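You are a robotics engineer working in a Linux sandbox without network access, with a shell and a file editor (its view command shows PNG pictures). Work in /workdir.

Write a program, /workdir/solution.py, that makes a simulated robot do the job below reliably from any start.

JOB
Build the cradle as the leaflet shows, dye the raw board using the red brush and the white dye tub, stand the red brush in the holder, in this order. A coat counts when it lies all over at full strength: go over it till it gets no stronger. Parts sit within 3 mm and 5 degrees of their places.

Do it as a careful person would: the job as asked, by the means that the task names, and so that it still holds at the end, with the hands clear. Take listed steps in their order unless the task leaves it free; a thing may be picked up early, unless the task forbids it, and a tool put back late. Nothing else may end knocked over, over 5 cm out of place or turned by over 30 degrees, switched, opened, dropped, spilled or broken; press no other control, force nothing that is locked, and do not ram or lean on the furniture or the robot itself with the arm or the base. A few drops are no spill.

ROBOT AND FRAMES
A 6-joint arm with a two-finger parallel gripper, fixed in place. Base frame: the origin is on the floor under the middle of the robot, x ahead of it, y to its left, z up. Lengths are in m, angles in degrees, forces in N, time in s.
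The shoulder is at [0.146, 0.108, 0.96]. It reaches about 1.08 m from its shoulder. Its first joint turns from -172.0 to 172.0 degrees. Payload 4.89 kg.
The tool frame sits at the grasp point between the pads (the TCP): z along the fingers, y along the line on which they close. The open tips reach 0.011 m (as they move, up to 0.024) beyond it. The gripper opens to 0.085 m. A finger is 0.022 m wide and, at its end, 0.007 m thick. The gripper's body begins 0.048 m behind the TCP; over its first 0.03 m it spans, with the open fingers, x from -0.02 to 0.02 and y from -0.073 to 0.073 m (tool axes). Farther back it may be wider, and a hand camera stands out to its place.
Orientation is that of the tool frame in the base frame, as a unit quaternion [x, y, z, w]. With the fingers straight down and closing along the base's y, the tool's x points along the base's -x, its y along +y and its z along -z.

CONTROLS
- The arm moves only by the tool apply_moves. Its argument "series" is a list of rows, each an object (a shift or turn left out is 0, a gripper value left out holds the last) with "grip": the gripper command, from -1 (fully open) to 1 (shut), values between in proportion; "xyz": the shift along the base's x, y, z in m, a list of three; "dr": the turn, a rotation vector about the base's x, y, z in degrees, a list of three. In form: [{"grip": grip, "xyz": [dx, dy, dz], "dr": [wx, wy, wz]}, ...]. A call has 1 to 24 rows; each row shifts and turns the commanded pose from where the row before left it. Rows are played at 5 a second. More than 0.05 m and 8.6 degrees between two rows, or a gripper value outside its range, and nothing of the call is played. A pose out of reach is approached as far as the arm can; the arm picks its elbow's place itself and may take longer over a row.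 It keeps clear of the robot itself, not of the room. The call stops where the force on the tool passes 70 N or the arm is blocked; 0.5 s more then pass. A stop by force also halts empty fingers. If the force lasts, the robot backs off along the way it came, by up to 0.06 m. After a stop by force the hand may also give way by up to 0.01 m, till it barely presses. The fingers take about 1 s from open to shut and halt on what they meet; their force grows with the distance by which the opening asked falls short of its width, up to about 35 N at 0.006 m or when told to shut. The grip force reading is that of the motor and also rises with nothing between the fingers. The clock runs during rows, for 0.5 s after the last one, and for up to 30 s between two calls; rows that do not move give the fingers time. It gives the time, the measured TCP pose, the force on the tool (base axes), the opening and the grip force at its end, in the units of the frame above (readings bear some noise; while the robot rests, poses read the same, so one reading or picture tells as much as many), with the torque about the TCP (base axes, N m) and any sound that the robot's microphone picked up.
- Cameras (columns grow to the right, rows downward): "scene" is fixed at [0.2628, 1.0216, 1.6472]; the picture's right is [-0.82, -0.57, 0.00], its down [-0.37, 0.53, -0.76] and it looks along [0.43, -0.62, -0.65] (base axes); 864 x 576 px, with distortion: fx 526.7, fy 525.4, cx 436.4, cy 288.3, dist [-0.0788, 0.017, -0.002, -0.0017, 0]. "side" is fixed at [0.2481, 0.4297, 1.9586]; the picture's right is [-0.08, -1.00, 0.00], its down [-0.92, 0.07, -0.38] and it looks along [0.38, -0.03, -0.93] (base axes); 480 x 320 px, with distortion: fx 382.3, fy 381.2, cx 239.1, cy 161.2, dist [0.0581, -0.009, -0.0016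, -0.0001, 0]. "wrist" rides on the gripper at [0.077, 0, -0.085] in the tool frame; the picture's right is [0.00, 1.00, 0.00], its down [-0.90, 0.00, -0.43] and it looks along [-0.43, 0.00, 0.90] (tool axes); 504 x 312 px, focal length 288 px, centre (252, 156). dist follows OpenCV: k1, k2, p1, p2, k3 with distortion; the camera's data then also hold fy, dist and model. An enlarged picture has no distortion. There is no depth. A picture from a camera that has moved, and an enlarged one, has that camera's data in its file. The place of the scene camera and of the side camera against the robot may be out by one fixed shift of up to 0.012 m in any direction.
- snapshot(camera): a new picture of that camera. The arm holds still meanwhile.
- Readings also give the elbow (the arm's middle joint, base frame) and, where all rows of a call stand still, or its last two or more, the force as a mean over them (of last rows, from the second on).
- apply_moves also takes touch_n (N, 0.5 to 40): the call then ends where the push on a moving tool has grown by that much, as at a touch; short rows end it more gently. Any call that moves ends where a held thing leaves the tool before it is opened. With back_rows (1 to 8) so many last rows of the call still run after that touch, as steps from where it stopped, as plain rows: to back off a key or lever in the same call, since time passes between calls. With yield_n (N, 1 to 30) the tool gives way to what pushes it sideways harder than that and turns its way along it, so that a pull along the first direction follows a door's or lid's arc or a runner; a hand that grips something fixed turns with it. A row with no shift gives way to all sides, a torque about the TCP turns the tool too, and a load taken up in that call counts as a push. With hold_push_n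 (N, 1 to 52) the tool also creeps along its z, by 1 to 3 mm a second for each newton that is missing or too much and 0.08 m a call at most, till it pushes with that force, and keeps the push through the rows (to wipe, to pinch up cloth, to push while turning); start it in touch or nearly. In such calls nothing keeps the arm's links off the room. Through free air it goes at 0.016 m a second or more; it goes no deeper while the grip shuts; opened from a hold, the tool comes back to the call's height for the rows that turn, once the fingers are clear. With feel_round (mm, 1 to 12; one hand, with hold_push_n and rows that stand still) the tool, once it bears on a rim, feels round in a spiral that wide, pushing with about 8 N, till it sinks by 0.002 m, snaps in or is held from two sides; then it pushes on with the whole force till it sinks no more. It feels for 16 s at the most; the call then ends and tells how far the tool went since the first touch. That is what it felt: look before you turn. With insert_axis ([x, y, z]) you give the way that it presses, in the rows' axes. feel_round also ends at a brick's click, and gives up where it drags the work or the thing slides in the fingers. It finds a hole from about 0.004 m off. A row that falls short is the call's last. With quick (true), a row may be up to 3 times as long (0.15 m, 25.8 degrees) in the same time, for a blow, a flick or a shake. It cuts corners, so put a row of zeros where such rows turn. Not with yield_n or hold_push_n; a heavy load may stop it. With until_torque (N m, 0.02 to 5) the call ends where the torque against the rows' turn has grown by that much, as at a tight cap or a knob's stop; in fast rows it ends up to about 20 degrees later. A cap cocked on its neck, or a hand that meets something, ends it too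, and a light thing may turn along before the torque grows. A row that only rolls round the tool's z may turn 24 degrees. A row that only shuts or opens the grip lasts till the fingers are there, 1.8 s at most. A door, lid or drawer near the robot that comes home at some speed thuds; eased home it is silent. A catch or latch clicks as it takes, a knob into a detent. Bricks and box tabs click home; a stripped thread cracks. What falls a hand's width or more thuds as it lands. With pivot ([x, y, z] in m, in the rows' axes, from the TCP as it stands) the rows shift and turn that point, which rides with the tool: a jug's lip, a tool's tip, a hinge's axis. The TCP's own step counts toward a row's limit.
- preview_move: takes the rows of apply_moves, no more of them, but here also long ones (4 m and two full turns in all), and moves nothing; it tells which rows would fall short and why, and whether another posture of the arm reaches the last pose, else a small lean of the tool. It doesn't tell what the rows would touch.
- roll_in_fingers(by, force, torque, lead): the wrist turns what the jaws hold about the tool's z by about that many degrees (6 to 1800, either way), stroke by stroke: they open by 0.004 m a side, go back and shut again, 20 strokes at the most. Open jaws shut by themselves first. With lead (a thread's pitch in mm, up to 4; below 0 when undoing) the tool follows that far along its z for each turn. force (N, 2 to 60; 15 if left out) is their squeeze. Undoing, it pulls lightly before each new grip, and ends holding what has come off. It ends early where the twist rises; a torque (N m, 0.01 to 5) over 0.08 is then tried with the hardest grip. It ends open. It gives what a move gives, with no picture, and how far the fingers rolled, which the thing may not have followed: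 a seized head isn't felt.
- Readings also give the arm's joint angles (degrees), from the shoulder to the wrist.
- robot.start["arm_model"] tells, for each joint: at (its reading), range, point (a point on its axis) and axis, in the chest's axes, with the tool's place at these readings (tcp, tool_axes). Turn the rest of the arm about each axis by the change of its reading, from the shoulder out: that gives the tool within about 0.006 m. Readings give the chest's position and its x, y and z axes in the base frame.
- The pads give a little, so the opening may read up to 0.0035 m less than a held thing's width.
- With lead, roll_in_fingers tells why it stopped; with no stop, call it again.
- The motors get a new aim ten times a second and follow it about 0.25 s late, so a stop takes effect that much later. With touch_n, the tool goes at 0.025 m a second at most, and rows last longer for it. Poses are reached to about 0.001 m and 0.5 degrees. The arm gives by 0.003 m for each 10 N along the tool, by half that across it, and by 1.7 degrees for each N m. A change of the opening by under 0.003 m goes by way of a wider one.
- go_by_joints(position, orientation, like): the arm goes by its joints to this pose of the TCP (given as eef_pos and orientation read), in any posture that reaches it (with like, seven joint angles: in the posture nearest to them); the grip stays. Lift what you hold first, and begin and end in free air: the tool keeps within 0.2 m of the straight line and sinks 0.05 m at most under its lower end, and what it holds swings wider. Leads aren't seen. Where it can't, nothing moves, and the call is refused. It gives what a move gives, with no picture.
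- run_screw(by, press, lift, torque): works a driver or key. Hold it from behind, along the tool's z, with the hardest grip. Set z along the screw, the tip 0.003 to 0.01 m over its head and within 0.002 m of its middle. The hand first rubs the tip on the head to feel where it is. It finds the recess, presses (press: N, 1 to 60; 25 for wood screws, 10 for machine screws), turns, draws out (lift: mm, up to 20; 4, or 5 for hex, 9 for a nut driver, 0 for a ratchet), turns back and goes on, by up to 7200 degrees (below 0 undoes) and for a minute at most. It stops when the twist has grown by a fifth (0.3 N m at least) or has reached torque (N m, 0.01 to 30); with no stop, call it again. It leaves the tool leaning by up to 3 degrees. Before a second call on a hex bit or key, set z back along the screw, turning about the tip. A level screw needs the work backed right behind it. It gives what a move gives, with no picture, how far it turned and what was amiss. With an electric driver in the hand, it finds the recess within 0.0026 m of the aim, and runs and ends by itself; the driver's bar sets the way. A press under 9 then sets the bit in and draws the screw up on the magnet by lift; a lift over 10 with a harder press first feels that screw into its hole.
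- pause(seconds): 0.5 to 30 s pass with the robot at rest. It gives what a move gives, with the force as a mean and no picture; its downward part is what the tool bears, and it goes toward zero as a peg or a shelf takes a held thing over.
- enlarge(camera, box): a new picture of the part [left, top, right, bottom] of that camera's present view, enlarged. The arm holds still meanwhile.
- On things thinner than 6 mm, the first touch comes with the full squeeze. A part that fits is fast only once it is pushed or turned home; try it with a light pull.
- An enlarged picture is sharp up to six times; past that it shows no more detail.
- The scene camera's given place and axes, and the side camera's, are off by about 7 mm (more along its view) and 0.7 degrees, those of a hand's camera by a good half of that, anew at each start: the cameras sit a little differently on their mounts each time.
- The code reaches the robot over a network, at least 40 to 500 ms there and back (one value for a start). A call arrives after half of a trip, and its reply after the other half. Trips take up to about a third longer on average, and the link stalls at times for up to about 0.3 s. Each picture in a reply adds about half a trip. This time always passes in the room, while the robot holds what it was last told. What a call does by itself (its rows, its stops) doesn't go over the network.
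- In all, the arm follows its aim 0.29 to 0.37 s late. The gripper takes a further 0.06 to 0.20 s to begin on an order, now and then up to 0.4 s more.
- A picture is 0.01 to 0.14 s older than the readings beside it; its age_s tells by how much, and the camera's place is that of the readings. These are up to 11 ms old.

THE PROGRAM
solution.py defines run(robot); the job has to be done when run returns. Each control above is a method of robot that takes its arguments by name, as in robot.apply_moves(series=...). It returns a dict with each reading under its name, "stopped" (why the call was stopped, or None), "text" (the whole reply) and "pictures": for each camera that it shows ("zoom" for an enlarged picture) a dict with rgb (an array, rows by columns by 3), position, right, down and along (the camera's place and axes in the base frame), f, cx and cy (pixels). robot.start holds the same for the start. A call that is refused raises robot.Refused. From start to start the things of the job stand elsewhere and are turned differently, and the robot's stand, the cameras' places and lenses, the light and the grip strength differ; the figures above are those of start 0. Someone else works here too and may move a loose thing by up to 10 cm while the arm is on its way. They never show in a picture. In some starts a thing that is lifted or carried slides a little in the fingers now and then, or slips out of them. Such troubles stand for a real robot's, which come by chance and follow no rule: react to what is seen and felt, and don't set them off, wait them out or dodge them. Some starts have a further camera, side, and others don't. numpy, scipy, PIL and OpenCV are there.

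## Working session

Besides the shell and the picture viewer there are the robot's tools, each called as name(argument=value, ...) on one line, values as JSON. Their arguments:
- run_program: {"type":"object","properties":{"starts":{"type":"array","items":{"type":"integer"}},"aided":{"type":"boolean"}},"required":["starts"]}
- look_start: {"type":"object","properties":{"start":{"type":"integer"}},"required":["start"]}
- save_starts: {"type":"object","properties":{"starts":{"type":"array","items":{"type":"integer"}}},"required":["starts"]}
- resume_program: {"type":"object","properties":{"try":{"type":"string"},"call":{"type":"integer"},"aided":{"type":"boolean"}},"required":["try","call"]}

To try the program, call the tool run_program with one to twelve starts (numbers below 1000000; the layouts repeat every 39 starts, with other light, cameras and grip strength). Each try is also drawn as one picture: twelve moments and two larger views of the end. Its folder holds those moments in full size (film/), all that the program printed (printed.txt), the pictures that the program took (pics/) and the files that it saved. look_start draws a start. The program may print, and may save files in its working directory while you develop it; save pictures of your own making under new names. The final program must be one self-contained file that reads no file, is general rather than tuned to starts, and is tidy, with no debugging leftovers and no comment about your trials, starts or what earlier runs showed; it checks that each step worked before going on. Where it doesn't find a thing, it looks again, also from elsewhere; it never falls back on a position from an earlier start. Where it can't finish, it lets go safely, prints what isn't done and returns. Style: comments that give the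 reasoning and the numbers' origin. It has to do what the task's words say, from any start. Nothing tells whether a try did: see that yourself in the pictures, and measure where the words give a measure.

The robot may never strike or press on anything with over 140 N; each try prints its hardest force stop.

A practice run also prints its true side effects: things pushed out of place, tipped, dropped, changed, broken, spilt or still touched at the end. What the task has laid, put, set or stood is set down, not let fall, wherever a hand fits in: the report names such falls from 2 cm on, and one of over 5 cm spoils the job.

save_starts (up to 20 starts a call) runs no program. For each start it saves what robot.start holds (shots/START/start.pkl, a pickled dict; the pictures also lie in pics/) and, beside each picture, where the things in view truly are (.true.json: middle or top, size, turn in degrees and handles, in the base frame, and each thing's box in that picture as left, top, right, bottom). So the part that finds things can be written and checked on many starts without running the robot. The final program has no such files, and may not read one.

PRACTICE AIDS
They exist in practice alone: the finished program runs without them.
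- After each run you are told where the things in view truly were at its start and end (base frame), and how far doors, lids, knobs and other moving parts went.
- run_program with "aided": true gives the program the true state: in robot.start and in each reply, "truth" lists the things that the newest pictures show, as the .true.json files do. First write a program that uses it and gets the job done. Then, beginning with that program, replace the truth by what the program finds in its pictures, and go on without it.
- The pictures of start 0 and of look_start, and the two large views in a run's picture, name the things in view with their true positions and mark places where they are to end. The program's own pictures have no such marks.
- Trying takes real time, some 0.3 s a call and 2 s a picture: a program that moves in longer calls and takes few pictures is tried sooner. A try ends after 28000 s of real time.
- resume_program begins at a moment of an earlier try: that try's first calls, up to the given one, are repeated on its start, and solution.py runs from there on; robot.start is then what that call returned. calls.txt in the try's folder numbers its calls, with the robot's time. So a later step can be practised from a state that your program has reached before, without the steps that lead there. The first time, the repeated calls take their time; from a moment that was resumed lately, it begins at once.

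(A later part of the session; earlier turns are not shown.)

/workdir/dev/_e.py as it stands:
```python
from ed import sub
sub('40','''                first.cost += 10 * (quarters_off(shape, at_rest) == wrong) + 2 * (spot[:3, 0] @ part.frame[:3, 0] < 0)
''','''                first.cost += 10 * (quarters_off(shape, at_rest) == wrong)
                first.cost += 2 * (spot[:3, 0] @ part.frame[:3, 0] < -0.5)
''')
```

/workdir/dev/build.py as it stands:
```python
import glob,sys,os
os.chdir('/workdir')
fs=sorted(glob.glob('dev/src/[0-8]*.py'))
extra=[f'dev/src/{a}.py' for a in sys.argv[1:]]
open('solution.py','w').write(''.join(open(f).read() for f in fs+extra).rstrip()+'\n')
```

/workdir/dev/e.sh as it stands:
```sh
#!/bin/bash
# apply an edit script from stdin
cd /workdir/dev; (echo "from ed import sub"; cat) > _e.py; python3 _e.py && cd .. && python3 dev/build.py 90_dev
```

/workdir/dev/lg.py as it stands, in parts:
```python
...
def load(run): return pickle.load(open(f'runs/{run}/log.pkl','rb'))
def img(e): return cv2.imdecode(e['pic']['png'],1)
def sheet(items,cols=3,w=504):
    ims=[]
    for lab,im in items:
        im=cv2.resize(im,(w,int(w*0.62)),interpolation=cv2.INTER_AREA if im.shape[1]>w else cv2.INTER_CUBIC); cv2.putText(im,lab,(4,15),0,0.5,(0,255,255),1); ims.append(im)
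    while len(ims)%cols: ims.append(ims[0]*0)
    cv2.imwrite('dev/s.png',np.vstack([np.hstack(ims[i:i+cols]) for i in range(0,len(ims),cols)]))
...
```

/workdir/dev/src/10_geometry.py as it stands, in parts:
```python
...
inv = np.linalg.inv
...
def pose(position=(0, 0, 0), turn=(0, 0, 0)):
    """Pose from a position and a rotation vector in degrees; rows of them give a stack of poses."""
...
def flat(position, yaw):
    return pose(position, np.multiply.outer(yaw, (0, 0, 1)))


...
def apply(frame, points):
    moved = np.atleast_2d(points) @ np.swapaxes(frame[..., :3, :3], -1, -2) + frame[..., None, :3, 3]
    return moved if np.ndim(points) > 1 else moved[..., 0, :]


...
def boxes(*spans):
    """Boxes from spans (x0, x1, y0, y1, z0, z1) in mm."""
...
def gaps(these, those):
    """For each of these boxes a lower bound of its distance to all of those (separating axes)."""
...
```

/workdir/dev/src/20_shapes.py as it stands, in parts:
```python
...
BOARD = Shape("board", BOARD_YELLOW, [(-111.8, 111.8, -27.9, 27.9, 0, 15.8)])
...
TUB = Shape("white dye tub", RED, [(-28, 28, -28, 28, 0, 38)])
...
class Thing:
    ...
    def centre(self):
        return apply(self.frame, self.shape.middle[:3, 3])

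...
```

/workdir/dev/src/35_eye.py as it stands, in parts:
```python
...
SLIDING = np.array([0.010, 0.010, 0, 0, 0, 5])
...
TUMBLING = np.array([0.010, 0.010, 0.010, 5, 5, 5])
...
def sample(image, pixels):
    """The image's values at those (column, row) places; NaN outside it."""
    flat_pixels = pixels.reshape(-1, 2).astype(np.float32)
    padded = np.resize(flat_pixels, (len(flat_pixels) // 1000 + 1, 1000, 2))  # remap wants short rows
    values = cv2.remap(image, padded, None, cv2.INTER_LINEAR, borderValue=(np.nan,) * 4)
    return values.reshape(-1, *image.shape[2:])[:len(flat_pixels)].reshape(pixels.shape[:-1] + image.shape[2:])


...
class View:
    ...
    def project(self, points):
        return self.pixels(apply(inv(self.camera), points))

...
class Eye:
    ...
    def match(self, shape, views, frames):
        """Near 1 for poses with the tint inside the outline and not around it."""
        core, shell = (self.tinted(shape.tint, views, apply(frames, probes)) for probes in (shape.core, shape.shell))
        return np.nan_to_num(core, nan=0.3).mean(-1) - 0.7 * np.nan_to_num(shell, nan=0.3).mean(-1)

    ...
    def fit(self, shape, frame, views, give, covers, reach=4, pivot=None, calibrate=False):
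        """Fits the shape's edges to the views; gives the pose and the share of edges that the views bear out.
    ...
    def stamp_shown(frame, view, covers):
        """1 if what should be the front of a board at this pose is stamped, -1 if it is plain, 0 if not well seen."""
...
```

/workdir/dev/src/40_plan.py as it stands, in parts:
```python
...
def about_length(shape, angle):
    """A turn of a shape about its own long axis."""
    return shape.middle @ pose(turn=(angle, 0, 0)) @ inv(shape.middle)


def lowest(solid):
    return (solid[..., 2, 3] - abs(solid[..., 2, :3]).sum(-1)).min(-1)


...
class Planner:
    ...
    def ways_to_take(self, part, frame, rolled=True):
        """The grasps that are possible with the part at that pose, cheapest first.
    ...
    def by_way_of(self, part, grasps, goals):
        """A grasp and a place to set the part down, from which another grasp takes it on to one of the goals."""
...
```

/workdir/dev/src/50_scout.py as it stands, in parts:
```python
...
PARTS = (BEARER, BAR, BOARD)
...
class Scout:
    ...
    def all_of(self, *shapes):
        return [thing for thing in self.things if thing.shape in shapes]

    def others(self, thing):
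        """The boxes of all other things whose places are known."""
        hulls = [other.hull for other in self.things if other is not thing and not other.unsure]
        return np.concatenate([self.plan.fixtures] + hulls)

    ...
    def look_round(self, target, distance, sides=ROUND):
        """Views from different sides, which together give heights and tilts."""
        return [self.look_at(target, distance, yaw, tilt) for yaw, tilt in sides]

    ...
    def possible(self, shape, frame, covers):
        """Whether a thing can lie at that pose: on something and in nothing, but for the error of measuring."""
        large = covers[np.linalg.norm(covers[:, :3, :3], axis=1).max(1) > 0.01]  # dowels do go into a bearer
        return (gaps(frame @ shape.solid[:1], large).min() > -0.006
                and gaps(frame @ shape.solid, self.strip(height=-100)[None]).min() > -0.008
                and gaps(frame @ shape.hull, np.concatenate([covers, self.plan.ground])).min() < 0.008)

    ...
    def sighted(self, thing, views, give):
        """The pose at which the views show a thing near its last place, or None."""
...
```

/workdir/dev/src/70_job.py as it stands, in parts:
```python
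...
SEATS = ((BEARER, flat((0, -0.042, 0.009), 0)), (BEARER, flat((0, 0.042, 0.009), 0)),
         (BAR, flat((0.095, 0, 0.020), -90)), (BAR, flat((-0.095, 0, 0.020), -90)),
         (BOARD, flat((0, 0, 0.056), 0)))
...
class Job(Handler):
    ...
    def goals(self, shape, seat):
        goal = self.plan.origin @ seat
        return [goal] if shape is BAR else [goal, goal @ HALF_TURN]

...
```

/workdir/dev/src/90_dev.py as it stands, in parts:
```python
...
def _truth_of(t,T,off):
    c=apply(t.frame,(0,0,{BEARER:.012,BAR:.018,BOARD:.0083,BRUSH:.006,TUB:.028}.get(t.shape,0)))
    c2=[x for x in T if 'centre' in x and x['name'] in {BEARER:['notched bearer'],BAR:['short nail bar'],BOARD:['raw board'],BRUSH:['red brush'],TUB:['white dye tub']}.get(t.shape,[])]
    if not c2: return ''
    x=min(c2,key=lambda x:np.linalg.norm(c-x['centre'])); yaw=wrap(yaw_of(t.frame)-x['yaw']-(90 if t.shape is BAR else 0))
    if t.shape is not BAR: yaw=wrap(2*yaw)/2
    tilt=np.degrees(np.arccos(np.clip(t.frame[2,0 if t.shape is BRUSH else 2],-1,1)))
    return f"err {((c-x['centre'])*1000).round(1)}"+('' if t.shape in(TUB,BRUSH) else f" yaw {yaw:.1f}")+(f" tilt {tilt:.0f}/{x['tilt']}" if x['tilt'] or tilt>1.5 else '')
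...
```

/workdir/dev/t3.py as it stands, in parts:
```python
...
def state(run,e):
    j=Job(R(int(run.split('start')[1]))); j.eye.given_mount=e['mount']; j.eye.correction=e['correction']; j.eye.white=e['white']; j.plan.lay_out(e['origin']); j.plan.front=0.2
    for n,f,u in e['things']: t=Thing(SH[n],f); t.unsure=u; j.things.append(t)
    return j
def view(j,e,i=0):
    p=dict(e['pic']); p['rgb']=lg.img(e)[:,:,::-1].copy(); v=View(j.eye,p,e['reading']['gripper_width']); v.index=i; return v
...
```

```bash
cd /workdir && cat dev/src/90_dev.py; cat dev/lg.py; cat dev/t3.py; cut -c1-150 runs/064_start12/log.txt | tail -n +1 | sed -n '1,200p' | tail -70
```

```text
Lost=Trouble
import pickle as _pk, time as _time, traceback as _tb
LOG=[]; J=[None]; STOP_AFTER=None
def _truth_of(t,T,off):
    c=apply(t.frame,(0,0,{BEARER:.012,BAR:.018,BOARD:.0083,BRUSH:.006,TUB:.028}.get(t.shape,0)))
    c2=[x for x in T if 'centre' in x and x['name'] in {BEARER:['notched bearer'],BAR:['short nail bar'],BOARD:['raw board'],BRUSH:['red brush'],TUB:['white dye tub']}.get(t.shape,[])]
    if not c2: return ''
    x=min(c2,key=lambda x:np.linalg.norm(c-x['centre'])); yaw=wrap(yaw_of(t.frame)-x['yaw']-(90 if t.shape is BAR else 0))
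    if t.shape is not BAR: yaw=wrap(2*yaw)/2
    tilt=np.degrees(np.arccos(np.clip(t.frame[2,0 if t.shape is BRUSH else 2],-1,1)))
    return f"err {((c-x['centre'])*1000).round(1)}"+('' if t.shape in(TUB,BRUSH) else f" yaw {yaw:.1f}")+(f" tilt {tilt:.0f}/{x['tilt']}" if x['tilt'] or tilt>1.5 else '')
def _err(t): return f"{t.shape.name} {_truth_of(t,LOG[-1]['truth'] or [],0)}"
_look=Eye.look
def _dev_look(self):
    import sys
    r=self.robot.snapshot(camera='wrist'); p=dict(r['pictures']['wrist']); v=View(self,p,self.arm.opening); rgb=p.pop('rgb'); p['png']=cv2.imencode('.png',rgb[:,:,::-1])[1]; j=J[0]
    f=sys._getframe(2)
    while f.f_code.co_name in('look_at','look_round','<listcomp>','wrapped','look'): f=f.f_back
    LOG.append(dict(tag=f.f_code.co_name,cam='wrist',pic=p,reading={k:x for k,x in self.arm.reading.items() if k not in('pictures','text','truth')},truth=r.get('truth'),things=[(t.shape.name,t.frame.copy(),t.unsure) for t in j.things],
        held=None if not j.held else (j.held.shape.name,j.grasp.copy()),correction=self.correction.copy(),white=self.white.copy(),mount=self.given_mount,origin=j.plan.origin))
    v.index=len(LOG)-1
    return v
Eye.look=_dev_look
def _wrap(cls,name,before=None,after=None):
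    f=getattr(cls,name)
    def wrapped(self,*a,**k):
        b=before(self,*a,**k) if before else None; r=f(self,*a,**k)
        if after: after(self,r,b,*a,**k)
        return r
    setattr(cls,name,wrapped)
_Q=[0]
_wrap(Eye,'fit',after=lambda s,r,b,*a,**k:_Q.__setitem__(0,r[1]))
_wrap(Scout,'survey',after=lambda s,r,b:print('survey',s.plan.origin[:3,3].round(4),round(yaw_of(s.plan.origin),2),'cam',(s.eye.correction[:3,3]*1000).round(1),turn_of(s.eye.correction).round(2),'front',round(s.plan.front,3),
   *[f"\n   {t.shape.name} {(apply(inv(s.plan.origin),t.place)*1000).round(1)} {yaw_of(t.frame):.1f} {_truth_of(t,[x for e in LOG[:3] for x in e['truth'] or []],0)}" for t in s.things[1:]]))
_wrap(Eye,'track',after=lambda s,r,b,*a,**k:_Q.__setitem__(0,r[1]))
_wrap(Scout,'sighted',after=lambda s,r,b,t,v,*a:print(f"   sight #{v[-1].index}/{len(v)} q{_Q[0]:.2f}",_err(Thing(t.shape,r)) if r is not None else t.shape.name+' NONE '+_err(t)))
def _limit(s,*a):
    if s.arm.reading['clock']>LIMIT[0]: raise KeyboardInterrupt('dev time limit')
LIMIT=[2200]
_wrap(Job,'step',before=_limit)
_wrap(Scout,'find_again',before=lambda s,t:print('find_again',t.shape.name,t.place.round(3),'#',len(LOG)),after=lambda s,r,b,t:print(f'   found q{_Q[0]:.2f}',t.place.round(3),_err(t)))
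_wrap(Handler,'take',before=lambda s,p,g:print(f"take {p.shape.name} t={s.arm.reading['clock']} cost {g.cost:.1f} roll {g.roll} w {g.width:.3f} at {(g.frame[:3,3]*1000).round()} z {(p.frame@g.frame)[:3,2].round(2)}"))
_wrap(Handler,'measure_hold',before=lambda s,**k:s.grasp.copy(),after=lambda s,r,b,**k:print(f"   hold #{r.index} q{_Q[0]:.2f} moved {((b@inv(s.grasp))[:3,3]*1000).round(1)} {turn_of(b@inv(s.grasp)).round(1)}",_err(s.held)))
_wrap(Handler,'feel_about',before=lambda s,g:(s.arm.tool,s.arm.reading['clock']),after=lambda s,r,b,g:print(f"   felt {r} at {(g[:3,:3].T@(s.arm.tool-b[0])[:3,3]*1000).round(1)} in {s.arm.reading['clock']-b[1]:.0f}s F {s.arm.force}"))
_wrap(Handler,'seat',after=lambda s,r,b,g:print(f"   seat {r} left {(s.arm.tool-g@s.grasp)[2,3]*1000:.1f} F {s.arm.force}"))
_wrap(Handler,'press_home',after=lambda s,r,b,g:print(f"   pressed left {r*1000:.1f} off {((s.arm.tool@inv(s.grasp)-g)[:2,3]*1000).round(1)} F {s.arm.force}"))
_wrap(Job,'measure_coat',after=lambda s,r,b,bd:print(f'   coat #{len(LOG)-1}',((r-(s.shades[0] if s.shades else 0))*100).round().filled(-99).astype(int).tolist()))
_wrap(Job,'paint',before=lambda s,b,l:_F.clear(),after=lambda s,r,b,*a:print('   paint F',_F[-16:]))
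_F=[]
_wrap(Arm,'play',after=lambda s,r,b,*a,**k:_F.append(round(float(s.force[2]),1)))
_run=run; _init=Job.__init__
def _dev_init(self,robot): J[0]=self; _init(self,robot)
Job.__init__=_dev_init
def run(robot):
    t=_time.process_time()
    with open('log.txt','w') as f, contextlib.redirect_stdout(f):
        try: _run(robot)
        except BaseException: print(_tb.format_exc().rstrip())
    T=open('log.txt').read(); print(T.split('\n')[-2][:100],'| setbacks',T.count('Setback'))
    _pk.dump(LOG,open('log.pkl','wb'))
_wrap(Planner,'way_to_slide',after=lambda s,r,b,p:print('slide',r[0].shape.name,'self' if r[0] is p else 'other',(apply(inv(r[0].frame),r[1][:3,3])*1000).round(),r[1][:3,2].round(2),(r[2][:3,3]*1000).round()))
_wrap(Planner,'by_way_of',after=lambda s,r,b,*a:print('   staged',round(r[0].cost,1),None if r[1] is None else (apply(inv(s.origin),r[1][:3,3])*1000).round()))
_wrap(Handler,'attainable',after=lambda s,r,b,g:np.linalg.norm(turn_of(r@inv(g)))>1 and print('   tipped',np.linalg.norm(turn_of(r@inv(g))).round()))
_work=Job.work
def _dev_work(s):
    try: return _work(s)
    except Trouble: raise
    except Exception: print(_tb.format_exc()); raise
Job.work=_dev_work
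import pickle,cv2,numpy as np,sys
def load(run): return pickle.load(open(f'runs/{run}/log.pkl','rb'))
def img(e): return cv2.imdecode(e['pic']['png'],1)
def sheet(items,cols=3,w=504):
    ims=[]
    for lab,im in items:
        im=cv2.resize(im,(w,int(w*0.62)),interpolation=cv2.INTER_AREA if im.shape[1]>w else cv2.INTER_CUBIC); cv2.putText(im,lab,(4,15),0,0.5,(0,255,255),1); ims.append(im)
    while len(ims)%cols: ims.append(ims[0]*0)
    cv2.imwrite('dev/s.png',np.vstack([np.hstack(ims[i:i+cols]) for i in range(0,len(ims),cols)]))
if __name__=='__main__':
    L=load(sys.argv[1])
    if len(sys.argv)==2: print(' '.join(f"{i}:{e['tag']}({e['reading']['gripper_width']*1000:.0f})" for i,e in enumerate(L)))
    else:
        idx=[int(a) for a in sys.argv[4:]]; sheet([(f"{i} {L[i]['tag']}",img(L[i])) for i in idx],int(sys.argv[2]),int(sys.argv[3]))
# replay of hunts on look_round triples of a log: every loose thing near the middle is searched as if lost
import sys,time; sys.path[:0]=['.','dev']
import lg,pickle,solution as S
from solution import *
from solution import _truth_of
SH={s.name:s for s in (PLATE,LEAFLET,HOLDER,BRUSH,TUB,BOARD,BEARER,BAR)}
class R:
    def __init__(s,n): s.start=pickle.load(open(f'shots/{n%39}/start.pkl','rb'))
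def state(run,e):
    j=Job(R(int(run.split('start')[1]))); j.eye.given_mount=e['mount']; j.eye.correction=e['correction']; j.eye.white=e['white']; j.plan.lay_out(e['origin']); j.plan.front=0.2
    for n,f,u in e['things']: t=Thing(SH[n],f); t.unsure=u; j.things.append(t)
    return j
def view(j,e,i=0):
    p=dict(e['pic']); p['rgb']=lg.img(e)[:,:,::-1].copy(); v=View(j.eye,p,e['reading']['gripper_width']); v.index=i; return v
if __name__=='__main__':
    run=sys.argv[1]; L=lg.load(run)
    for i in map(int,sys.argv[2:]):
        j=state(run,L[i]); V=[view(j,L[k],k) for k in(i,i+1,i+2)]; T=[x for k in(i,i+1,i+2) for x in L[k]['truth']]
        cam=V[1].camera; c=cam[:3,3]+cam[:3,2]*(0.83-cam[2,3])/cam[2,2]
        lost=[t for t in j.things if t.unsure]
        for t in lost+[t for t in j.all_of(TUB,BRUSH,*PARTS) if not t.unsure and np.linalg.norm(t.centre[:2]-c[:2])<0.16]:
            t0=time.time(); sc,f=j.hunt(t,V,pose(c)@boxes((-200,200,-200,200,-30,130))[0])
            print(run,i,'LOST' if t.unsure else '',t.shape.name,round(float(sc),2),f'{np.linalg.norm(f[:2,3]-c[:2])*1000:.0f}mm '+_truth_of(Thing(t.shape,f),T,0) if f is not None else None,f'{time.time()-t0:.0f}s',flush=True)
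            if t.unsure and f is not None and sc>CERTAIN: t.frame,t.unsure=f,False
   hold #21 q0.72 moved [-1.4 -0.6 -8.7] [-0.   1.7 -0. ] nail bar err [-0.4 -0.2 -4.5] yaw -0.4 tilt 2/7
   pressed left 0.7 off [0.  0.3] F [0.07 0.8  3.14]
   seat True left 0.7 F [0.07 0.8  3.14]
   sight #22/1 q0.82 nail bar err [ 1.4 -0.6 -0.9] yaw -0.1
take nail bar t=200.7 cost 0.8 roll 0 w 0.030 at [-0.  0. 26.] z [-0.  0. -1.]
   sight #23/1 q0.97 nail bar err [ 1.7  0.2 -0.9] yaw 0.4
   sight #24/1 q0.95 nail bar err [ 1.3  0.5 -0.9] yaw 0.3
   hold #25 q0.95 moved [ 0.4 -0.9 -0.3] [ 0.   0.4 -0. ] nail bar err [ 1.   0.8 -0.8] yaw 0.4
   hold #26 q0.96 moved [1.4 0.9 0.2] [ 0.  -0.4 -0.1] nail bar err [ 1.3  0.2 -1.1] yaw 0.3 tilt 0/1
   pressed left 0.2 off [-0.4 -0.8] F [0.37 0.26 5.82]
   seat True left 0.2 F [0.37 0.26 5.82]
   sight #27/1 q0.72 nail bar err [ 2.9  0.1 -0.9] yaw -0.0
take board t=261.9 cost 0.6 roll 0 w 0.056 at [ 1.  0. 23.] z [ 0.03 -0.08 -1.  ]
   sight #28/1 q0.95 board err [ 0.9  0.1 -0.6] yaw -0.2
   sight #29/1 q0.91 board err [ 1.1  0.1 -0.6] yaw -0.2
   hold #30 q1.00 moved [-0.  -0.8 -0.6] [-0.   0.1  0.5] board err [ 1.5 -0.5 -1.5] yaw 0.2 tilt 1/1
DROP board 0.0530269253515553
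Setback: it slipped out of the fingers
find_again board [0.853 0.189 0.878] # 31
   sight #33/3 q0.26 board NONE board err [47.9 -6.6 58.3] yaw 4.7 tilt 0/88
   sight #36/3 q0.15 board NONE board err [47.9 -6.6 58.3] yaw 4.7 tilt 0/88
Setback: did not find the board again
find_again board [0.853 0.189 0.878] # 55
   sight #63/3 q0.16 board NONE board err [47.9 -6.6 58.3] yaw 4.7 tilt 0/88
Setback: did not find the board again
find_again board [0.853 0.189 0.878] # 85
   sight #87/3 q0.24 board NONE board err [47.9 -6.6 58.3] yaw 4.7 tilt 0/88
   sight #90/3 q0.14 board NONE board err [47.9 -6.6 58.3] yaw 4.7 tilt 0/88
Setback: did not find the board again
find_again board [0.853 0.189 0.878] # 112
   sight #120/3 q0.16 board NONE board err [47.9 -6.6 58.3] yaw 4.7 tilt 0/88
Setback: did not find the board again
find_again board [0.853 0.189 0.878] # 139
   sight #141/3 q0.26 board NONE board err [47.9 -6.6 58.3] yaw 4.7 tilt 0/88
   found q0.39 [0.809 0.135 0.829] board err [ -4.6 -60.    1.8] yaw -0.2 tilt 88/88
   staged 4.1 [-110.  125.   17.]
take board t=1040.6 cost 4.1 roll 0 w 0.016 at [ -0. -36.   8.] z [-0.04 -0.02 -1.  ]
   sight #166/1 q0.79 board NONE board err [ -4.6 -60.    1.8] yaw -0.2 tilt 88/88
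Setback: the board is not where it was
find_again board [0.809 0.135 0.829] # 167
   sight #175/3 q0.67 board NONE board err [ -4.6 -60.    1.8] yaw -0.2 tilt 88/88
Setback: did not find the board again
find_again board [0.809 0.135 0.829] # 197
   sight #205/3 q0.66 board NONE board err [ -4.6 -60.    1.8] yaw -0.2 tilt 88/88
Setback: did not find the board again
find_again board [0.809 0.135 0.829] # 227
   sight #235/3 q0.68 board NONE board err [ -4.6 -60.    1.8] yaw -0.2 tilt 88/88
Setback: did not find the board again
find_again board [0.809 0.135 0.829] # 257
   sight #265/3 q0.69 board NONE board err [ -4.6 -60.    1.8] yaw -0.2 tilt 88/88
Setback: did not find the board again
Traceback (most recent call last):
  File "solution.py", line 1936, in run
    try: _run(robot)
         ~~~~^^^^^^^
  File "solution.py", line 1870, in run
    undone = job.work()
  File "solution.py", line 1945, in _dev_work
    try: return _work(s)
                ~~~~~^^^
  File "solution.py", line 1840, in work
    if self.step():
       ~~~~~~~~~^^
  File "solution.py", line 1906, in wrapped
    b=before(self,*a,**k) if before else None; r=f(self,*a,**k)
      ~~~~~~^^^^^^^^^^^^^
  File "solution.py", line 1917, in _limit
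    if s.arm.reading['clock']>LIMIT[0]: raise KeyboardInterrupt('dev time limit')
                                        ^^^^^^^^^^^^^^^^^^^^^^^^^^^^^^^^^^^^^^^^^
KeyboardInterrupt: dev time limit
```

```bash
cd /workdir && python3 dev/lg.py 064_start12 3 504 31 32 33 34 35 36; for s in 5 14 19 23 28; do echo == $s; grep -A30 -E "DROP|slipped" runs/064_start$s/log.txt | grep -E "found|take|staged|sight|seat" | cut -c1-130 | head -12; done
```

```text
== 5
   found q0.87 [0.754 0.136 0.8  ] board err [1.9 0.  0.1] yaw -0.1
take board t=420.9 cost 6.0 roll -5 w 0.056 at [-0.  0. 26.] z [-0.  0. -1.]
   sight #34/1 q0.94 board err [1.4 0.5 0.1] yaw -0.2
   sight #35/1 q0.98 board err [1.4 0.5 0.1] yaw -0.2
   seat True left 1.5 F [ 0.5  -0.47  4.85]
   sight #38/1 q0.96 board err [1.2 0.4 0.1] yaw -0.0
   sight #40/2 q0.89 board err [1.5 0.2 0.1] yaw 0.1
== 14
   found q0.56 [0.757 0.291 0.805] board err [-0.2  1.5  0.1] yaw -0.2 tilt 10/10
take board t=370.9 cost 4.8 roll 0 w 0.056 at [-0.  0. 26.] z [ 0.18  0.   -0.98]
   sight #36/1 q0.65 board err [-0.6  1.6  0.1] yaw -0.2 tilt 10/10
   sight #37/1 q0.84 board err [-0.8  0.3  0.1] yaw -0.3 tilt 10/10
   seat True left -0.2 F [-1.08 -1.99  3.66]
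   sight #40/1 q0.87 board err [0.1 1.7 0. ] yaw 0.0
   sight #42/2 q0.92 board err [0.2 1.4 0. ] yaw -0.0
== 19
   found q0.73 [0.794 0.246 0.8  ] board err [-0.3 -1.1  0.1] yaw 0.5
take board t=370.0 cost 3.7 roll -5 w 0.056 at [-0.  0. 26.] z [ 0.  0. -1.]
   sight #34/1 q0.98 board err [-0.7 -1.2  0.1] yaw 0.4
   sight #35/1 q0.96 board err [-0.3 -1.4  0.1] yaw 0.5
   seat True left 1.5 F [-0.65  1.66  2.12]
   sight #38/1 q0.90 board err [-0.7 -0.7  0.1] yaw 0.1
   sight #40/2 q0.77 board err [-1.2 -0.5  0.1] yaw 0.1
== 23
   found q0.86 [0.799 0.285 0.8  ] board err [-0.4 -1.2  0.4] yaw -0.3
take board t=389.2 cost 4.9 roll -5 w 0.056 at [-2.  0. 28.] z [ 0.01  0.17 -0.98]
   sight #34/1 q0.95 board err [-0.4 -1.   0.4] yaw -0.4
   sight #35/1 q0.98 board err [-0.2 -1.6  0.4] yaw -0.3
   seat True left 1.4 F [ 0.58 -1.03  2.66]
   sight #38/1 q0.78 board err [-1.  -0.6  0.4] yaw -0.4
   sight #40/2 q0.75 board err [-1.  -0.4  0.4] yaw -0.5
== 28
   found q0.44 [0.719 0.191 0.82 ] board err [-0.3  1.2 -0.3] yaw -0.0 tilt 47/46
   staged 11.9 [ 10. 115.  17.]
take board t=338.3 cost 7.0 roll -15 w 0.056 at [-0.  0. 22.] z [ 0.73  0.   -0.68]
   sight #34/1 q0.85 board err [-0.6  0.9 -0.3] yaw -0.0 tilt 47/46
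   sight #35/1 q0.93 board err [-0.8  1.2 -0.3] yaw 0.1 tilt 47/46
   seat False left 2.1 F [6.2 2.9 0.8]
   seat False left 2.2 F [ 0.6 -0.2  3. ]
   found q0.41 [0.802 0.194 0.855] board err [-0.5  0.4 -0.4] yaw -0.3
take board t=544.6 cost 0.0 roll 0 w 0.056 at [-0.  0. 13.] z [-0.  0. -1.]
   sight #42/1 q0.87 board err [ 0.1  0.7 -0.4] yaw -0.4
   sight #43/1 q0.88 board err [-0.3  0.7 -0.4] yaw -0.4
   seat True left -0.2 F [0.17 0.01 5.32]
```

View /workdir/dev/s.png

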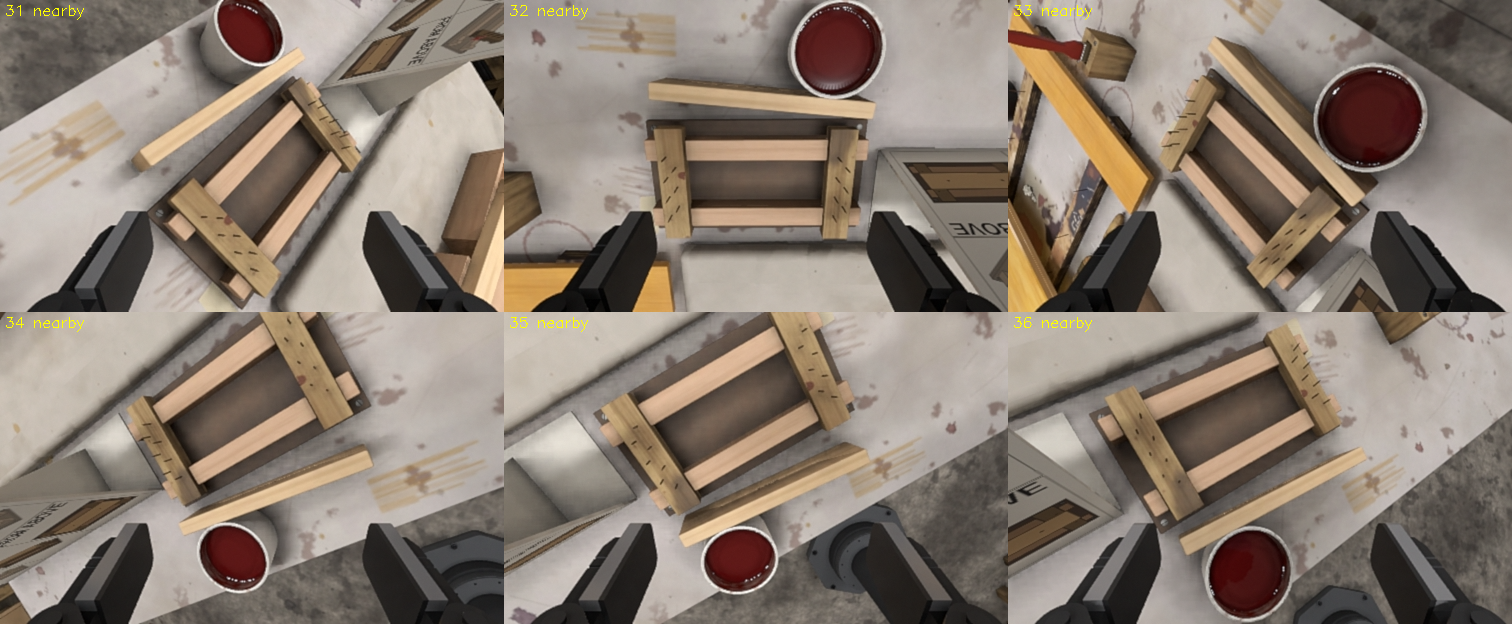

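```bash
cd /workdir && cat dev/src/35_eye.py | sed -n 1,280p
```

```text
# ---------------------------------------------------------------- seeing
# How far a fit may move a thing: shifts (m) and turns (degrees) about its middle, along the base's axes.
SLIDING = np.array([0.010, 0.010, 0, 0, 0, 5])
FLOATING = np.array([0.010, 0.010, 0.010, 0, 0, 5])
TUMBLING = np.array([0.010, 0.010, 0.010, 5, 5, 5])
LEANING = 0.4 * TUMBLING
MOUNT_ERROR = np.array([0.003, 0.003, 0.006, 0.4, 0.4, 0.4])  # as the robot's data sheet gives it
CORNERS = np.array(list(itertools.product((-1, 1), repeat=3)))


def colours(rgb):
    """log(R / G), log(G / B) and log lightness: a colour cast only shifts them."""
    logs = np.log(cv2.GaussianBlur(rgb.astype(np.float32), (0, 0), 0.8) + 4)
    return np.dstack([logs[..., 0] - logs[..., 1], logs[..., 1] - logs[..., 2], logs.mean(2)])


def sample(image, pixels):
    """The image's values at those (column, row) places; NaN outside it."""
    flat_pixels = pixels.reshape(-1, 2).astype(np.float32)
    padded = np.resize(flat_pixels, (len(flat_pixels) // 1000 + 1, 1000, 2))  # remap wants short rows
    values = cv2.remap(image, padded, None, cv2.INTER_LINEAR, borderValue=(np.nan,) * 4)
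    return values.reshape(-1, *image.shape[2:])[:len(flat_pixels)].reshape(pixels.shape[:-1] + image.shape[2:])


def camera_of(picture):
    axes = Rotation.from_matrix(np.column_stack([picture["right"], picture["down"], picture["along"]]))
    return pose(picture["position"], axes.as_rotvec(degrees=True))


class View:
    """A picture from the hand's camera, with the fingers blanked out."""

    def __init__(self, eye, picture, opening):
        self.eye, self.rgb = eye, picture["rgb"]
        self.given = camera_of(picture)
        self.focal = picture["f"]
        self.centre = np.array([picture["cx"], picture["cy"]]) - 0.5
        fingers = np.zeros(self.rgb.shape[:2], np.uint8)
        for corners in apply(inv(eye.mount) @ hand_boxes(opening)[3:], CORNERS):
            if corners[:, 2].min() > 0.005:
                cv2.fillConvexPoly(fingers, cv2.convexHull(self.pixels(corners).astype(np.int32)), 1)
        self.blank = np.where(cv2.dilate(fingers, np.ones((7, 7))), np.nan, 0).astype(np.float32)
        self.colour = colours(self.rgb) + self.blank[..., None]
        self.clipped = cv2.GaussianBlur(self.rgb, (0, 0), 0.8) > 247
        # For edges: lightness and two colour differences, weighted to show wood against a grey as clearly.
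        mix = np.array([[1, 1, 1], [6, -6, 0], [0, 6, -6]], np.float32) / 3
        self.signal = cv2.GaussianBlur(self.rgb.astype(np.float32), (0, 0), 0.6) @ mix.T + self.blank[..., None]
        self.maps = {}

    @property
    def camera(self):
        return self.given @ self.eye.correction

    def lines(self):
        """For each pixel of a thin dark line, how much darker it is than its surroundings."""
        return cv2.morphologyEx(colours(self.rgb)[..., 2], cv2.MORPH_BLACKHAT, np.ones((7, 7))) + self.blank

    def pixels(self, seen):
        return self.focal * seen[..., :2] / np.maximum(seen[..., 2:], 1e-3) + self.centre

    def project(self, points):
        return self.pixels(apply(inv(self.camera), points))

    def likeness(self, tint):
        """For each pixel, from 0 to 1, how well it fits a tint."""
        key = tint, tuple(self.eye.white)
        if key not in self.maps:
            red, yellow, lightness = np.moveaxis(self.colour - self.eye.white, 2, 0)
            # In a bright picture only white clips in blue. Where wood clips in green, its yellow (0.2 in full)
            # reads too low; where it clips at all, its hue could be that of any wood.
            yellow = np.where(self.clipped[..., 1], np.maximum(yellow, np.clip(3 * yellow, 0, 0.2)), yellow)
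            yellow = np.where(self.clipped[..., 2], 0, yellow)
            red = np.where(self.clipped.any(2), yellow / np.tan(np.radians(max(np.mean(tint[0]), 45))), red)
            values = np.degrees(np.arctan2(yellow, red)), np.hypot(red, yellow), lightness
            self.maps[key] = np.prod([np.clip(0.5 + np.minimum(value - low, high - value) / soft, 0, 1)
                                      for value, (low, high), soft in zip(values, tint, (6, 0.05, 0.3))], axis=0)
        return self.maps[key]

    def outline(self, shape, frame, covers):
        """The edge points in sight, in the shape's frame; their tangents; and which have the background beside them."""
        eye = apply(inv(frame), self.camera[:3, 3])
        point, one, other, widths = shape.edges.transpose(1, 0, 2)
        tangent, sight = np.cross(one, other), unit(eye - point)
        facing = np.column_stack([(one * sight).sum(1), (other * sight).sum(1)])
        rim = facing.min(1) < 0
        # The two edges of a face that shows as a sliver, only a pixel or two wide, run into each other.
        shows = facing * widths[:, :2].clip(0.012, 0.06) * self.focal / np.linalg.norm(eye - point, axis=1)[:, None]
        keep = np.where(rim, shows.max(1) > 1.2, shows.min(1) > 2.4) & (abs((tangent * sight).sum(1)) < 0.995)
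        outward = unit(np.cross(tangent, sight))
        outward *= np.sign((outward * (one + other)).sum(1))[:, None]
        outward[~rim] = unit(one + other)[~rim]
        screens = np.concatenate([shape.solid, inv(frame) @ swollen(covers, 0.0015)])
        keep[keep] = ~blocked(eye, (point + 3e-4 * (one + other))[keep], screens)
        return (point + FILLET * (outward - one - other))[keep], tangent[keep], outward[keep], rim[keep]

    def find_edges(self, shape, frame, covers, reach):
        """Searches across each edge point, `reach` pixels either way, for the strongest step in the picture.

        Gives the points, their normals in the picture, the steps' places along these, and their strengths.
        """
        point, tangent, outward, rim = self.outline(shape, frame, covers)
        at = self.project(apply(frame, point))
        along = unit(self.project(apply(frame, point + MM * tangent)) - at)
        normal = along[:, ::-1] * (1, -1)
        normal *= np.sign(((self.project(apply(frame, point + MM * outward)) - at) * normal).sum(1))[:, None]
        offsets = np.arange(-reach - 1.5, reach + 1.6, 0.5)
        across = at[:, None] + offsets[:, None] * normal[:, None]
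        profile = np.mean([sample(self.signal, across + s * along[:, None]) for s in (-1, 0, 1)], axis=0)
        step = np.linalg.norm(profile[:, 2:] - profile[:, :-2], axis=2) / (profile[:, :, :1].mean(1) + 20)
        peak = (step[:, 1:-1] >= step[:, :-2]) & (step[:, 1:-1] > step[:, 2:])
        # At a rim the thing's tint should end; elsewhere any step counts, the nearer the better.
        like = np.nan_to_num(sample(self.likeness(shape.tint), across))
        ends = np.clip(like[:, :-4] - like[:, 4:], 0, 1) * rim[:, None]
        merit = np.sqrt(step[:, 1:-1]) * peak * (1 + 2 * ends) * np.exp(-0.5 * (offsets[2:-2] / (reach + 0.5)) ** 2)
        seen = np.nonzero(np.isfinite(step).all(1))[0]
        best = merit[seen].argmax(1)
        before, top, after = (step[seen, best + k] for k in range(3))
        shift = offsets[best + 2] + 0.25 * np.clip((after - before) / (2 * top - before - after + 1e-9), -1, 1)
        strength = np.clip(top / 0.05, 0, 1) ** 2 * peak[seen, best]  # grain and noise make steps of about 0.01
        return point[seen], normal[seen], (at[seen] * normal[seen]).sum(1) + shift, strength


class Eye:
    """Finds things in views: roughly by their tint, then finely by their edges."""

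    def __init__(self, robot, arm):
        self.robot, self.arm = robot, arm
        self.given_mount = inv(arm.tool) @ camera_of(robot.start["pictures"]["wrist"])
        self.correction = np.eye(4)
        self.white = np.zeros(3, np.float32)
        self.random = np.random.default_rng(0)

    @property
    def mount(self):
        return self.given_mount @ self.correction

    def look(self):
        return View(self, self.robot.snapshot(camera="wrist")["pictures"]["wrist"], self.arm.opening)

    def balance(self, views):
        """Takes the bench, the largest light and nearly grey area, for white."""
        colour = np.concatenate([view.colour.reshape(-1, 3) for view in views])
        clipped = np.concatenate([view.clipped.any(2).ravel() for view in views])
        for limit in (0.25, 0.15, 0.1):  # grey is what is near the cast found so far
            grey = np.linalg.norm((colour - self.white)[:, :2], axis=1) < limit
            sound = colour[grey & ~clipped]  # a clipped pixel tells nothing of the cast
            self.white[:2] = np.median(sound[sound[:, 2] > np.percentile(sound[:, 2], 60), :2], axis=0)
            self.white[2] = np.nanpercentile(colour[grey | clipped, 2], 80)

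    def balance_on(self, plate, views):
        """The more of the pictures is clipped, the more white is told from the plate, which is too dark to clip."""
        top = apply(plate, PLATE.core * (0.7, 0.7, 1))
        colour = np.nanmedian(np.concatenate([sample(view.colour, view.project(top)) for view in views]), axis=0)
        share = np.mean([view.clipped.any(2) for view in views])
        self.white += min(share / 0.2, 1) * (colour - PLATE_COLOUR - self.white)

    def tinted(self, tint, views, points):
        """From 0 to 1, how well all views that see a point agree that it has the tint; NaN if none sees it."""
        logs = np.log(0.1 + 0.9 * np.array([sample(view.likeness(tint), view.project(points)) for view in views]))
        count = np.isfinite(logs).sum(0)
        return np.where(count, (np.exp(np.nansum(logs, axis=0) / np.maximum(count, 1)) - 0.1) / 0.9, np.nan)

    def match(self, shape, views, frames):
        """Near 1 for poses with the tint inside the outline and not around it."""
        core, shell = (self.tinted(shape.tint, views, apply(frames, probes)) for probes in (shape.core, shape.shell))
        return np.nan_to_num(core, nan=0.3).mean(-1) - 0.7 * np.nan_to_num(shell, nan=0.3).mean(-1)

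    @staticmethod
    def nudged(shape, frame, change, pivot=None):
        """The pose shifted along and turned about the pivot's axes; by default the base's, at its middle."""
        if pivot is None:
            pivot = pose(apply(frame, shape.core.mean(0)))
        return pivot @ pose(change[..., :3], change[..., 3:]) @ inv(pivot) @ frame

    def climb(self, shape, views, frames, give, pivot=None):
        """Lets the best-matching of the poses climb, each by itself; gives those that end apart, best first."""
        score = np.concatenate([self.match(shape, views, part) for part in np.array_split(frames, 10)])
        frames = frames[np.argsort(-score)]
        # Of nearly equal poses only the best goes on, so that one look-alike cannot crowd out the thing.
        cells = np.round(np.column_stack([frames[:, :3, 3] / (3 * give[:3].max()), 2 * frames[:, :3, 0]]))
        frames = frames[np.sort(np.unique(cells, axis=0, return_index=True)[1])[:40]]
        for scale in np.geomspace(1.2, 0.1, 12):
            change = self.random.normal(size=(len(frames), 16, 6)) * give * scale
            change[:, 0] = 0
            tries = np.array([self.nudged(shape, frame, steps, pivot) for frame, steps in zip(frames, change)])
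            score = self.match(shape, views, tries)
            frames, score = tries[range(len(frames)), score.argmax(1)], score.max(1)
        distinct = []
        for frame in frames[np.argsort(-score)]:
            if all(np.linalg.norm(frame[:3, 3] - other[:3, 3]) > 0.008 for other in distinct):
                distinct.append(frame)
        return distinct

    def fit(self, shape, frame, views, give, covers, reach=4, pivot=None, calibrate=False):
        """Fits the shape's edges to the views; gives the pose and the share of edges that the views bear out.

        With `calibrate` the camera's place on the hand is fitted along with it.
        """
        scale = np.concatenate([give, MOUNT_ERROR * calibrate])
        free = np.nonzero(scale)[0]
        before = self.correction

        def placed(x):
            self.correction = before @ pose((x * scale)[6:9], (x * scale)[9:])
            return self.nudged(shape, frame, (x * scale)[:6], pivot)

        def misses(x):
            moved = placed(x)
            return np.concatenate([(view.project(apply(moved, point)) * normal).sum(1) - found
                                   for view, (point, normal, found, _) in zip(views, edges)])

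        x = np.zeros(12)
        for pixels in (reach, reach, max(reach / 2, 2), 2, 1.5):
            edges = [view.find_edges(shape, placed(x), covers, pixels) for view in views]
            strength = np.concatenate([edge[3] for edge in edges])
            if len(strength) < 12:
                return placed(0 * x), 0.0
            miss = misses(x)
            slopes = np.column_stack([(misses(x + 0.01 * np.eye(12)[k]) - miss) / 0.01 for k in free])
            step = np.zeros(len(free))
            for tolerance in pixels * np.array([1, 0.5, 0.33, 0.33]):
                # Neighbouring points err alike, so each counts as if it were good to only a pixel.
                weighted = slopes.T * strength / (1 + ((miss + slopes @ step) / tolerance) ** 2)
                step = -np.linalg.solve(weighted @ slopes + np.eye(len(free)), weighted @ miss + x[free])
            x[free] += step
        borne = self.borne_out(shape, placed(x), views, covers)
        return placed(x), float(borne.sum() / max(len(borne), 12))

    @staticmethod
    def borne_out(shape, frame, views, covers):
        """For each edge point in sight, from 0 to 1, how well it shows within 0.8 pixels or, close up, 0.5 mm."""
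        borne = []
        for view in views:
            point, normal, found, strength = view.find_edges(shape, frame, covers, 1.5)
            point = apply(frame, point)
            slack = np.maximum(0.8, 0.0005 * view.focal / np.linalg.norm(point - view.camera[:3, 3], axis=1))
            borne.append(strength * np.exp(-0.5 * (((view.project(point) * normal).sum(1) - found) / slack) ** 2))
        return np.concatenate(borne)

    def track(self, shape, frame, views, give, covers, reach, roam, slide, pivot=None):
        """A fit that also tries poses farther off than the edges lead, unless it is plainly right.

        These are some multiples of `roam` away, above all downward, or, as long edges fit all along their line,
        slid by up to `slide`.
        """
        fits = [max((self.fit(shape, frame, views, give, covers, pixels, pivot) for pixels in (reach, reach / 3)),
                    key=lambda fit: fit[1])]
        if fits[0][1] > shape.enough + 0.35:
            return fits[0]
        shown = self.borne_out(shape, fits[0][0], views, covers).sum()
        near = self.nudged(shape, frame, 2 * roam * self.random.standard_t(3, (3000, 6)).clip(-6, 6), pivot)
        slid = fits[0][0] @ pose(np.outer(np.linspace(-slide, slide, 200), (1, 0, 0)))
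        starts = [start for poses in (near, slid) for start in self.climb(shape, views, poses, roam, pivot)[:4]]
        for start in starts + [raised(frame, -times * roam[2]) for times in (2, 4, 6) if roam[2]]:
            moved, borne = self.fit(shape, start, views, give, covers, reach, pivot)
            # To count it has to be clearly better, and not just have its missing edges out of sight.
            if self.borne_out(shape, moved, views, covers).sum() > shown + 4:
                fits.append((moved, borne - 0.1))
        return max(fits, key=lambda fit: fit[1])

    @staticmethod
    def nails_shown(frame, view, covers):
        """How much darker than their surroundings the places are where a bar at this pose has its nails."""
        points = apply(frame, NAILS)
        points = points[~blocked(view.camera[:3, 3], points, np.concatenate([frame @ BAR.solid, covers]))]
        return np.nansum(sample(view.lines, view.project(points))) / len(NAILS)

    @staticmethod
    def stamp_shown(frame, view, covers):
        """1 if what should be the front of a board at this pose is stamped, -1 if it is plain, 0 if not well seen."""
        points, camera = apply(frame, STAMP), view.camera[:3, 3]
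        left, middle, right = sample(view.lines, view.project(points)).reshape(3, -1).mean(1)
        sight = apply(inv(frame), camera)
        if np.linalg.norm(sight) > 0.4 or unit(sight)[2] < 0.5 or blocked(camera, points, swollen(covers, 0.005)).any():
            return 0
        # The grain reads up to 0.01; the letters read 0.04 or more, even in a blurred picture.
        return np.nan_to_num(np.sign(middle - np.maximum(left, right) - 0.022))
```

```bash
cd /workdir && cat > dev/t54.py <<'EOF'
import sys; sys.path[:0]=['.','dev']
import lg,glob
items=[]
for r in sorted(glob.glob(f'runs/{sys.argv[1]}_start*')):
    run=r.split('/')[1]; L=lg.load(run); items.append((run,lg.img(L[-2])))
lg.sheet(items,int(sys.argv[2]),int(sys.argv[3]))
EOF
python3 dev/t54.py 064 3 400
```

```text
(no output)
```

View /workdir/dev/s.png

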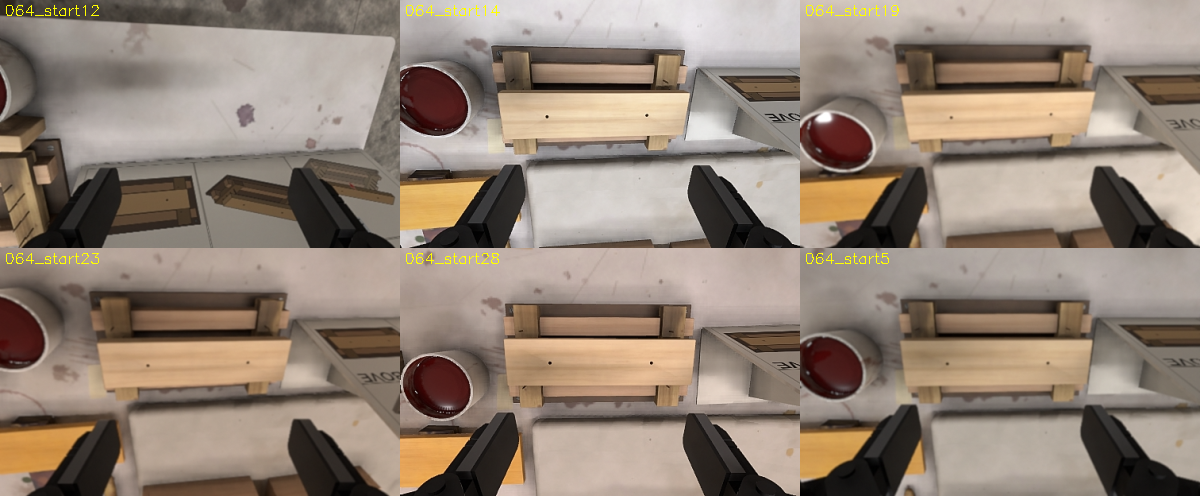

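```bash
cd /workdir && python3 dev/build.py 90_dev && cat > dev/t55.py <<'EOF'
import sys; sys.path[:0]=['.','dev']
from t3 import *
run='064_start12'; L=lg.load(run)
i=31
j=state(run,L[i]); V=[view(j,L[k],k) for k in(i,i+1,i+2)]; T=[x for k in(i,i+1,i+2) for x in L[k]['truth']]
b=j.all_of(BOARD)[0]; tub=j.all_of(TUB)[0]
print([ (x['name'],x['centre'],x['yaw'],x['tilt']) for x in T if x['name'] in('raw board','white dye tub')][:2], tub.place)
x=[x for x in T if x['name']=='raw board'][0]
for s in (88,-88):
    f=flat(x['centre'],x['yaw'])@pose(turn=(s,0,0))@inv(BOARD.middle); cov=j.others(b)
    g,q=j.eye.fit(BOARD,f,V,TUMBLING,cov,3)
    large = cov[np.linalg.norm(cov[:, :3, :3], axis=1).max(1) > 0.01]
    print(q,j.eye.match(BOARD,V,g),j.possible(BOARD,g,cov),gaps(g@BOARD.solid[:1],large).min(),_truth_of(Thing(BOARD,g),T,0))
    for v in V:
        c=sample(v.colour,v.project(apply(g,BOARD.core)))-j.eye.white
        print(np.nanpercentile(np.degrees(np.arctan2(c[:,1],c[:,0])),(10,50,90)).round(),np.nanpercentile(np.hypot(c[:,0],c[:,1]),(10,50,90)).round(2),np.nanpercentile(c[:,2],(10,50,90)).round(2))
EOF
python3 dev/t55.py
```

```text
[('raw board', [0.805, 0.196, 0.828], -95.0, 88), ('white dye tub', [0.76, 0.266, 0.828], 167.0, 0)] [0.76840441 0.26545518 0.7991426 ]Traceback (most recent call last):
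  File "/workdir/dev/t55.py", line 13, in <module>
    print(q,j.eye.match(BOARD,V,g),j.possible(BOARD,g,cov),gaps(g@BOARD.solid[:1],large).min(),_truth_of(Thing(BOARD,g),T,0))
                                                                                               ^^^^^^^^^
NameError: name '_truth_of' is not defined
```

```bash
cd /workdir && sed -i 's/^from t3 import \*/from t3 import *\nfrom solution import _truth_of/' dev/t55.py && python3 dev/t55.py
```

```text
[('raw board', [0.805, 0.196, 0.828], -95.0, 88), ('white dye tub', [0.76, 0.266, 0.828], 167.0, 0)] [0.76840441 0.26545518 0.7991426 ]
0.81809622368343 0.7471429538489089 False -0.01272118348592597 err [ 0.4 -0.7 -0.7] yaw -0.3 tilt 88/88
[59. 61. 63.] [0.2  0.21 0.26] [-0.42  0.06  0.1 ]
[57. 61. 63.] [0.2  0.23 0.26] [-0.84 -0.12  0.01]
[49. 59. 62.] [0.22 0.24 0.29] [-1.07 -0.42 -0.04]
0.8175569102977794 0.7257037577957018 False -0.012708431312823606 err [ 1.2 -0.8 -0.8] yaw -0.3 tilt 92/88
[59. 61. 63.] [0.2  0.21 0.23] [-0.07  0.06  0.11]
[56. 61. 63.] [0.2  0.23 0.26] [-0.86 -0.14  0.02]
[38. 58. 62.] [0.21 0.24 0.32] [-1.35 -0.78 -0.02]
```

```bash
cd /workdir && dev/e.sh <<'EOF'
sub('50','''    def hunt(self, thing, views, region):''','''    def refresh(self, place, views):
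        """Updates what lies on the bench around a place, as a falling part may have pushed it a little."""
        for thing in self.all_of(TUB, *PARTS):
            on_bench = lowest(thing.hull) < self.plan.bench + 0.004
            if on_bench and not thing.unsure and np.linalg.norm(thing.centre - place) < 0.2:
                frame = self.sighted(thing, views, SLIDING)
                thing.frame = thing.frame if frame is None else frame

    def hunt(self, thing, views, region):''')
sub('50','''            views = self.look_round(centre, 0.32, sides)
''','''            views = self.look_round(centre, 0.32, sides)
            self.refresh(centre, views)
''')
EOF
cat >> dev/t55.py <<'EOF'
c=np.append(b.centre[:2],0.83); t0=time.time(); j.refresh(c,V); print(tub.place,time.time()-t0)
for k in range(3):
    t0=time.time(); sc,f=j.hunt(b,V,pose(c)@boxes((-200,200,-200,200,-30,130))[0]); print(sc,f is not None and _truth_of(Thing(BOARD,f),T,0),time.time()-t0)
b.frame=f; b.unsure=False
print([j.eye.stamp_shown(w,v,j.others(b)) for w in (f,f@about_length(BOARD,180)) for v in V], f[:3,2])
ways=j.plan.ways_to_take(b,f); g,s=j.plan.by_way_of(b,ways,j.goals(*SEATS[-1])); print(g.cost,s)
EOF
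python3 dev/t55.py | tail -10
```

```text
[('raw board', [0.805, 0.196, 0.828], -95.0, 88), ('white dye tub', [0.76, 0.266, 0.828], 167.0, 0)] [0.76840441 0.26545518 0.7991426 ]
0.81809622368343 0.7471429538489089 False -0.01272118348592597 err [ 0.4 -0.7 -0.7] yaw -0.3 tilt 88/88
[59. 61. 63.] [0.2  0.21 0.26] [-0.42  0.06  0.1 ]
[57. 61. 63.] [0.2  0.23 0.26] [-0.84 -0.12  0.01]
[49. 59. 62.] [0.22 0.24 0.29] [-1.07 -0.42 -0.04]
0.8175569102977794 0.7257037577957018 False -0.012708431312823606 err [ 1.2 -0.8 -0.8] yaw -0.3 tilt 92/88
[59. 61. 63.] [0.2  0.21 0.23] [-0.07  0.06  0.11]
[56. 61. 63.] [0.2  0.23 0.26] [-0.86 -0.14  0.02]
[38. 58. 62.] [0.21 0.24 0.32] [-1.35 -0.78 -0.02]Traceback (most recent call last):
  File "/workdir/dev/t55.py", line 18, in <module>
    c=np.append(b.centre[:2],0.83); t0=time.time(); j.refresh(c,V); print(tub.place,time.time()-t0)
                                                    ~~~~~~~~~^^^^^
  File "/workdir/solution.py", line 1311, in refresh
    frame = self.sighted(thing, views, SLIDING)
  File "/workdir/solution.py", line 1916, in wrapped
    if after: after(self,r,b,*a,**k)
              ~~~~~^^^^^^^^^^^^^^^^^
  File "/workdir/solution.py", line 1924, in <lambda>
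    _wrap(Scout,'sighted',after=lambda s,r,b,t,v,*a:print(f"   sight #{v[-1].index}/{len(v)} q{_Q[0]:.2f}",_err(Thing(t.shape,r)) if r is not None else t.shape.name+' NONE '+_err(t)))
                                                                                                           ~~~~^^^^^^^^^^^^^^^^^^
  File "/workdir/solution.py", line 1900, in _err
    def _err(t): return f"{t.shape.name} {_truth_of(t,LOG[-1]['truth'] or [],0)}"
                                                      ~~~^^^^
IndexError: list index out of range
```

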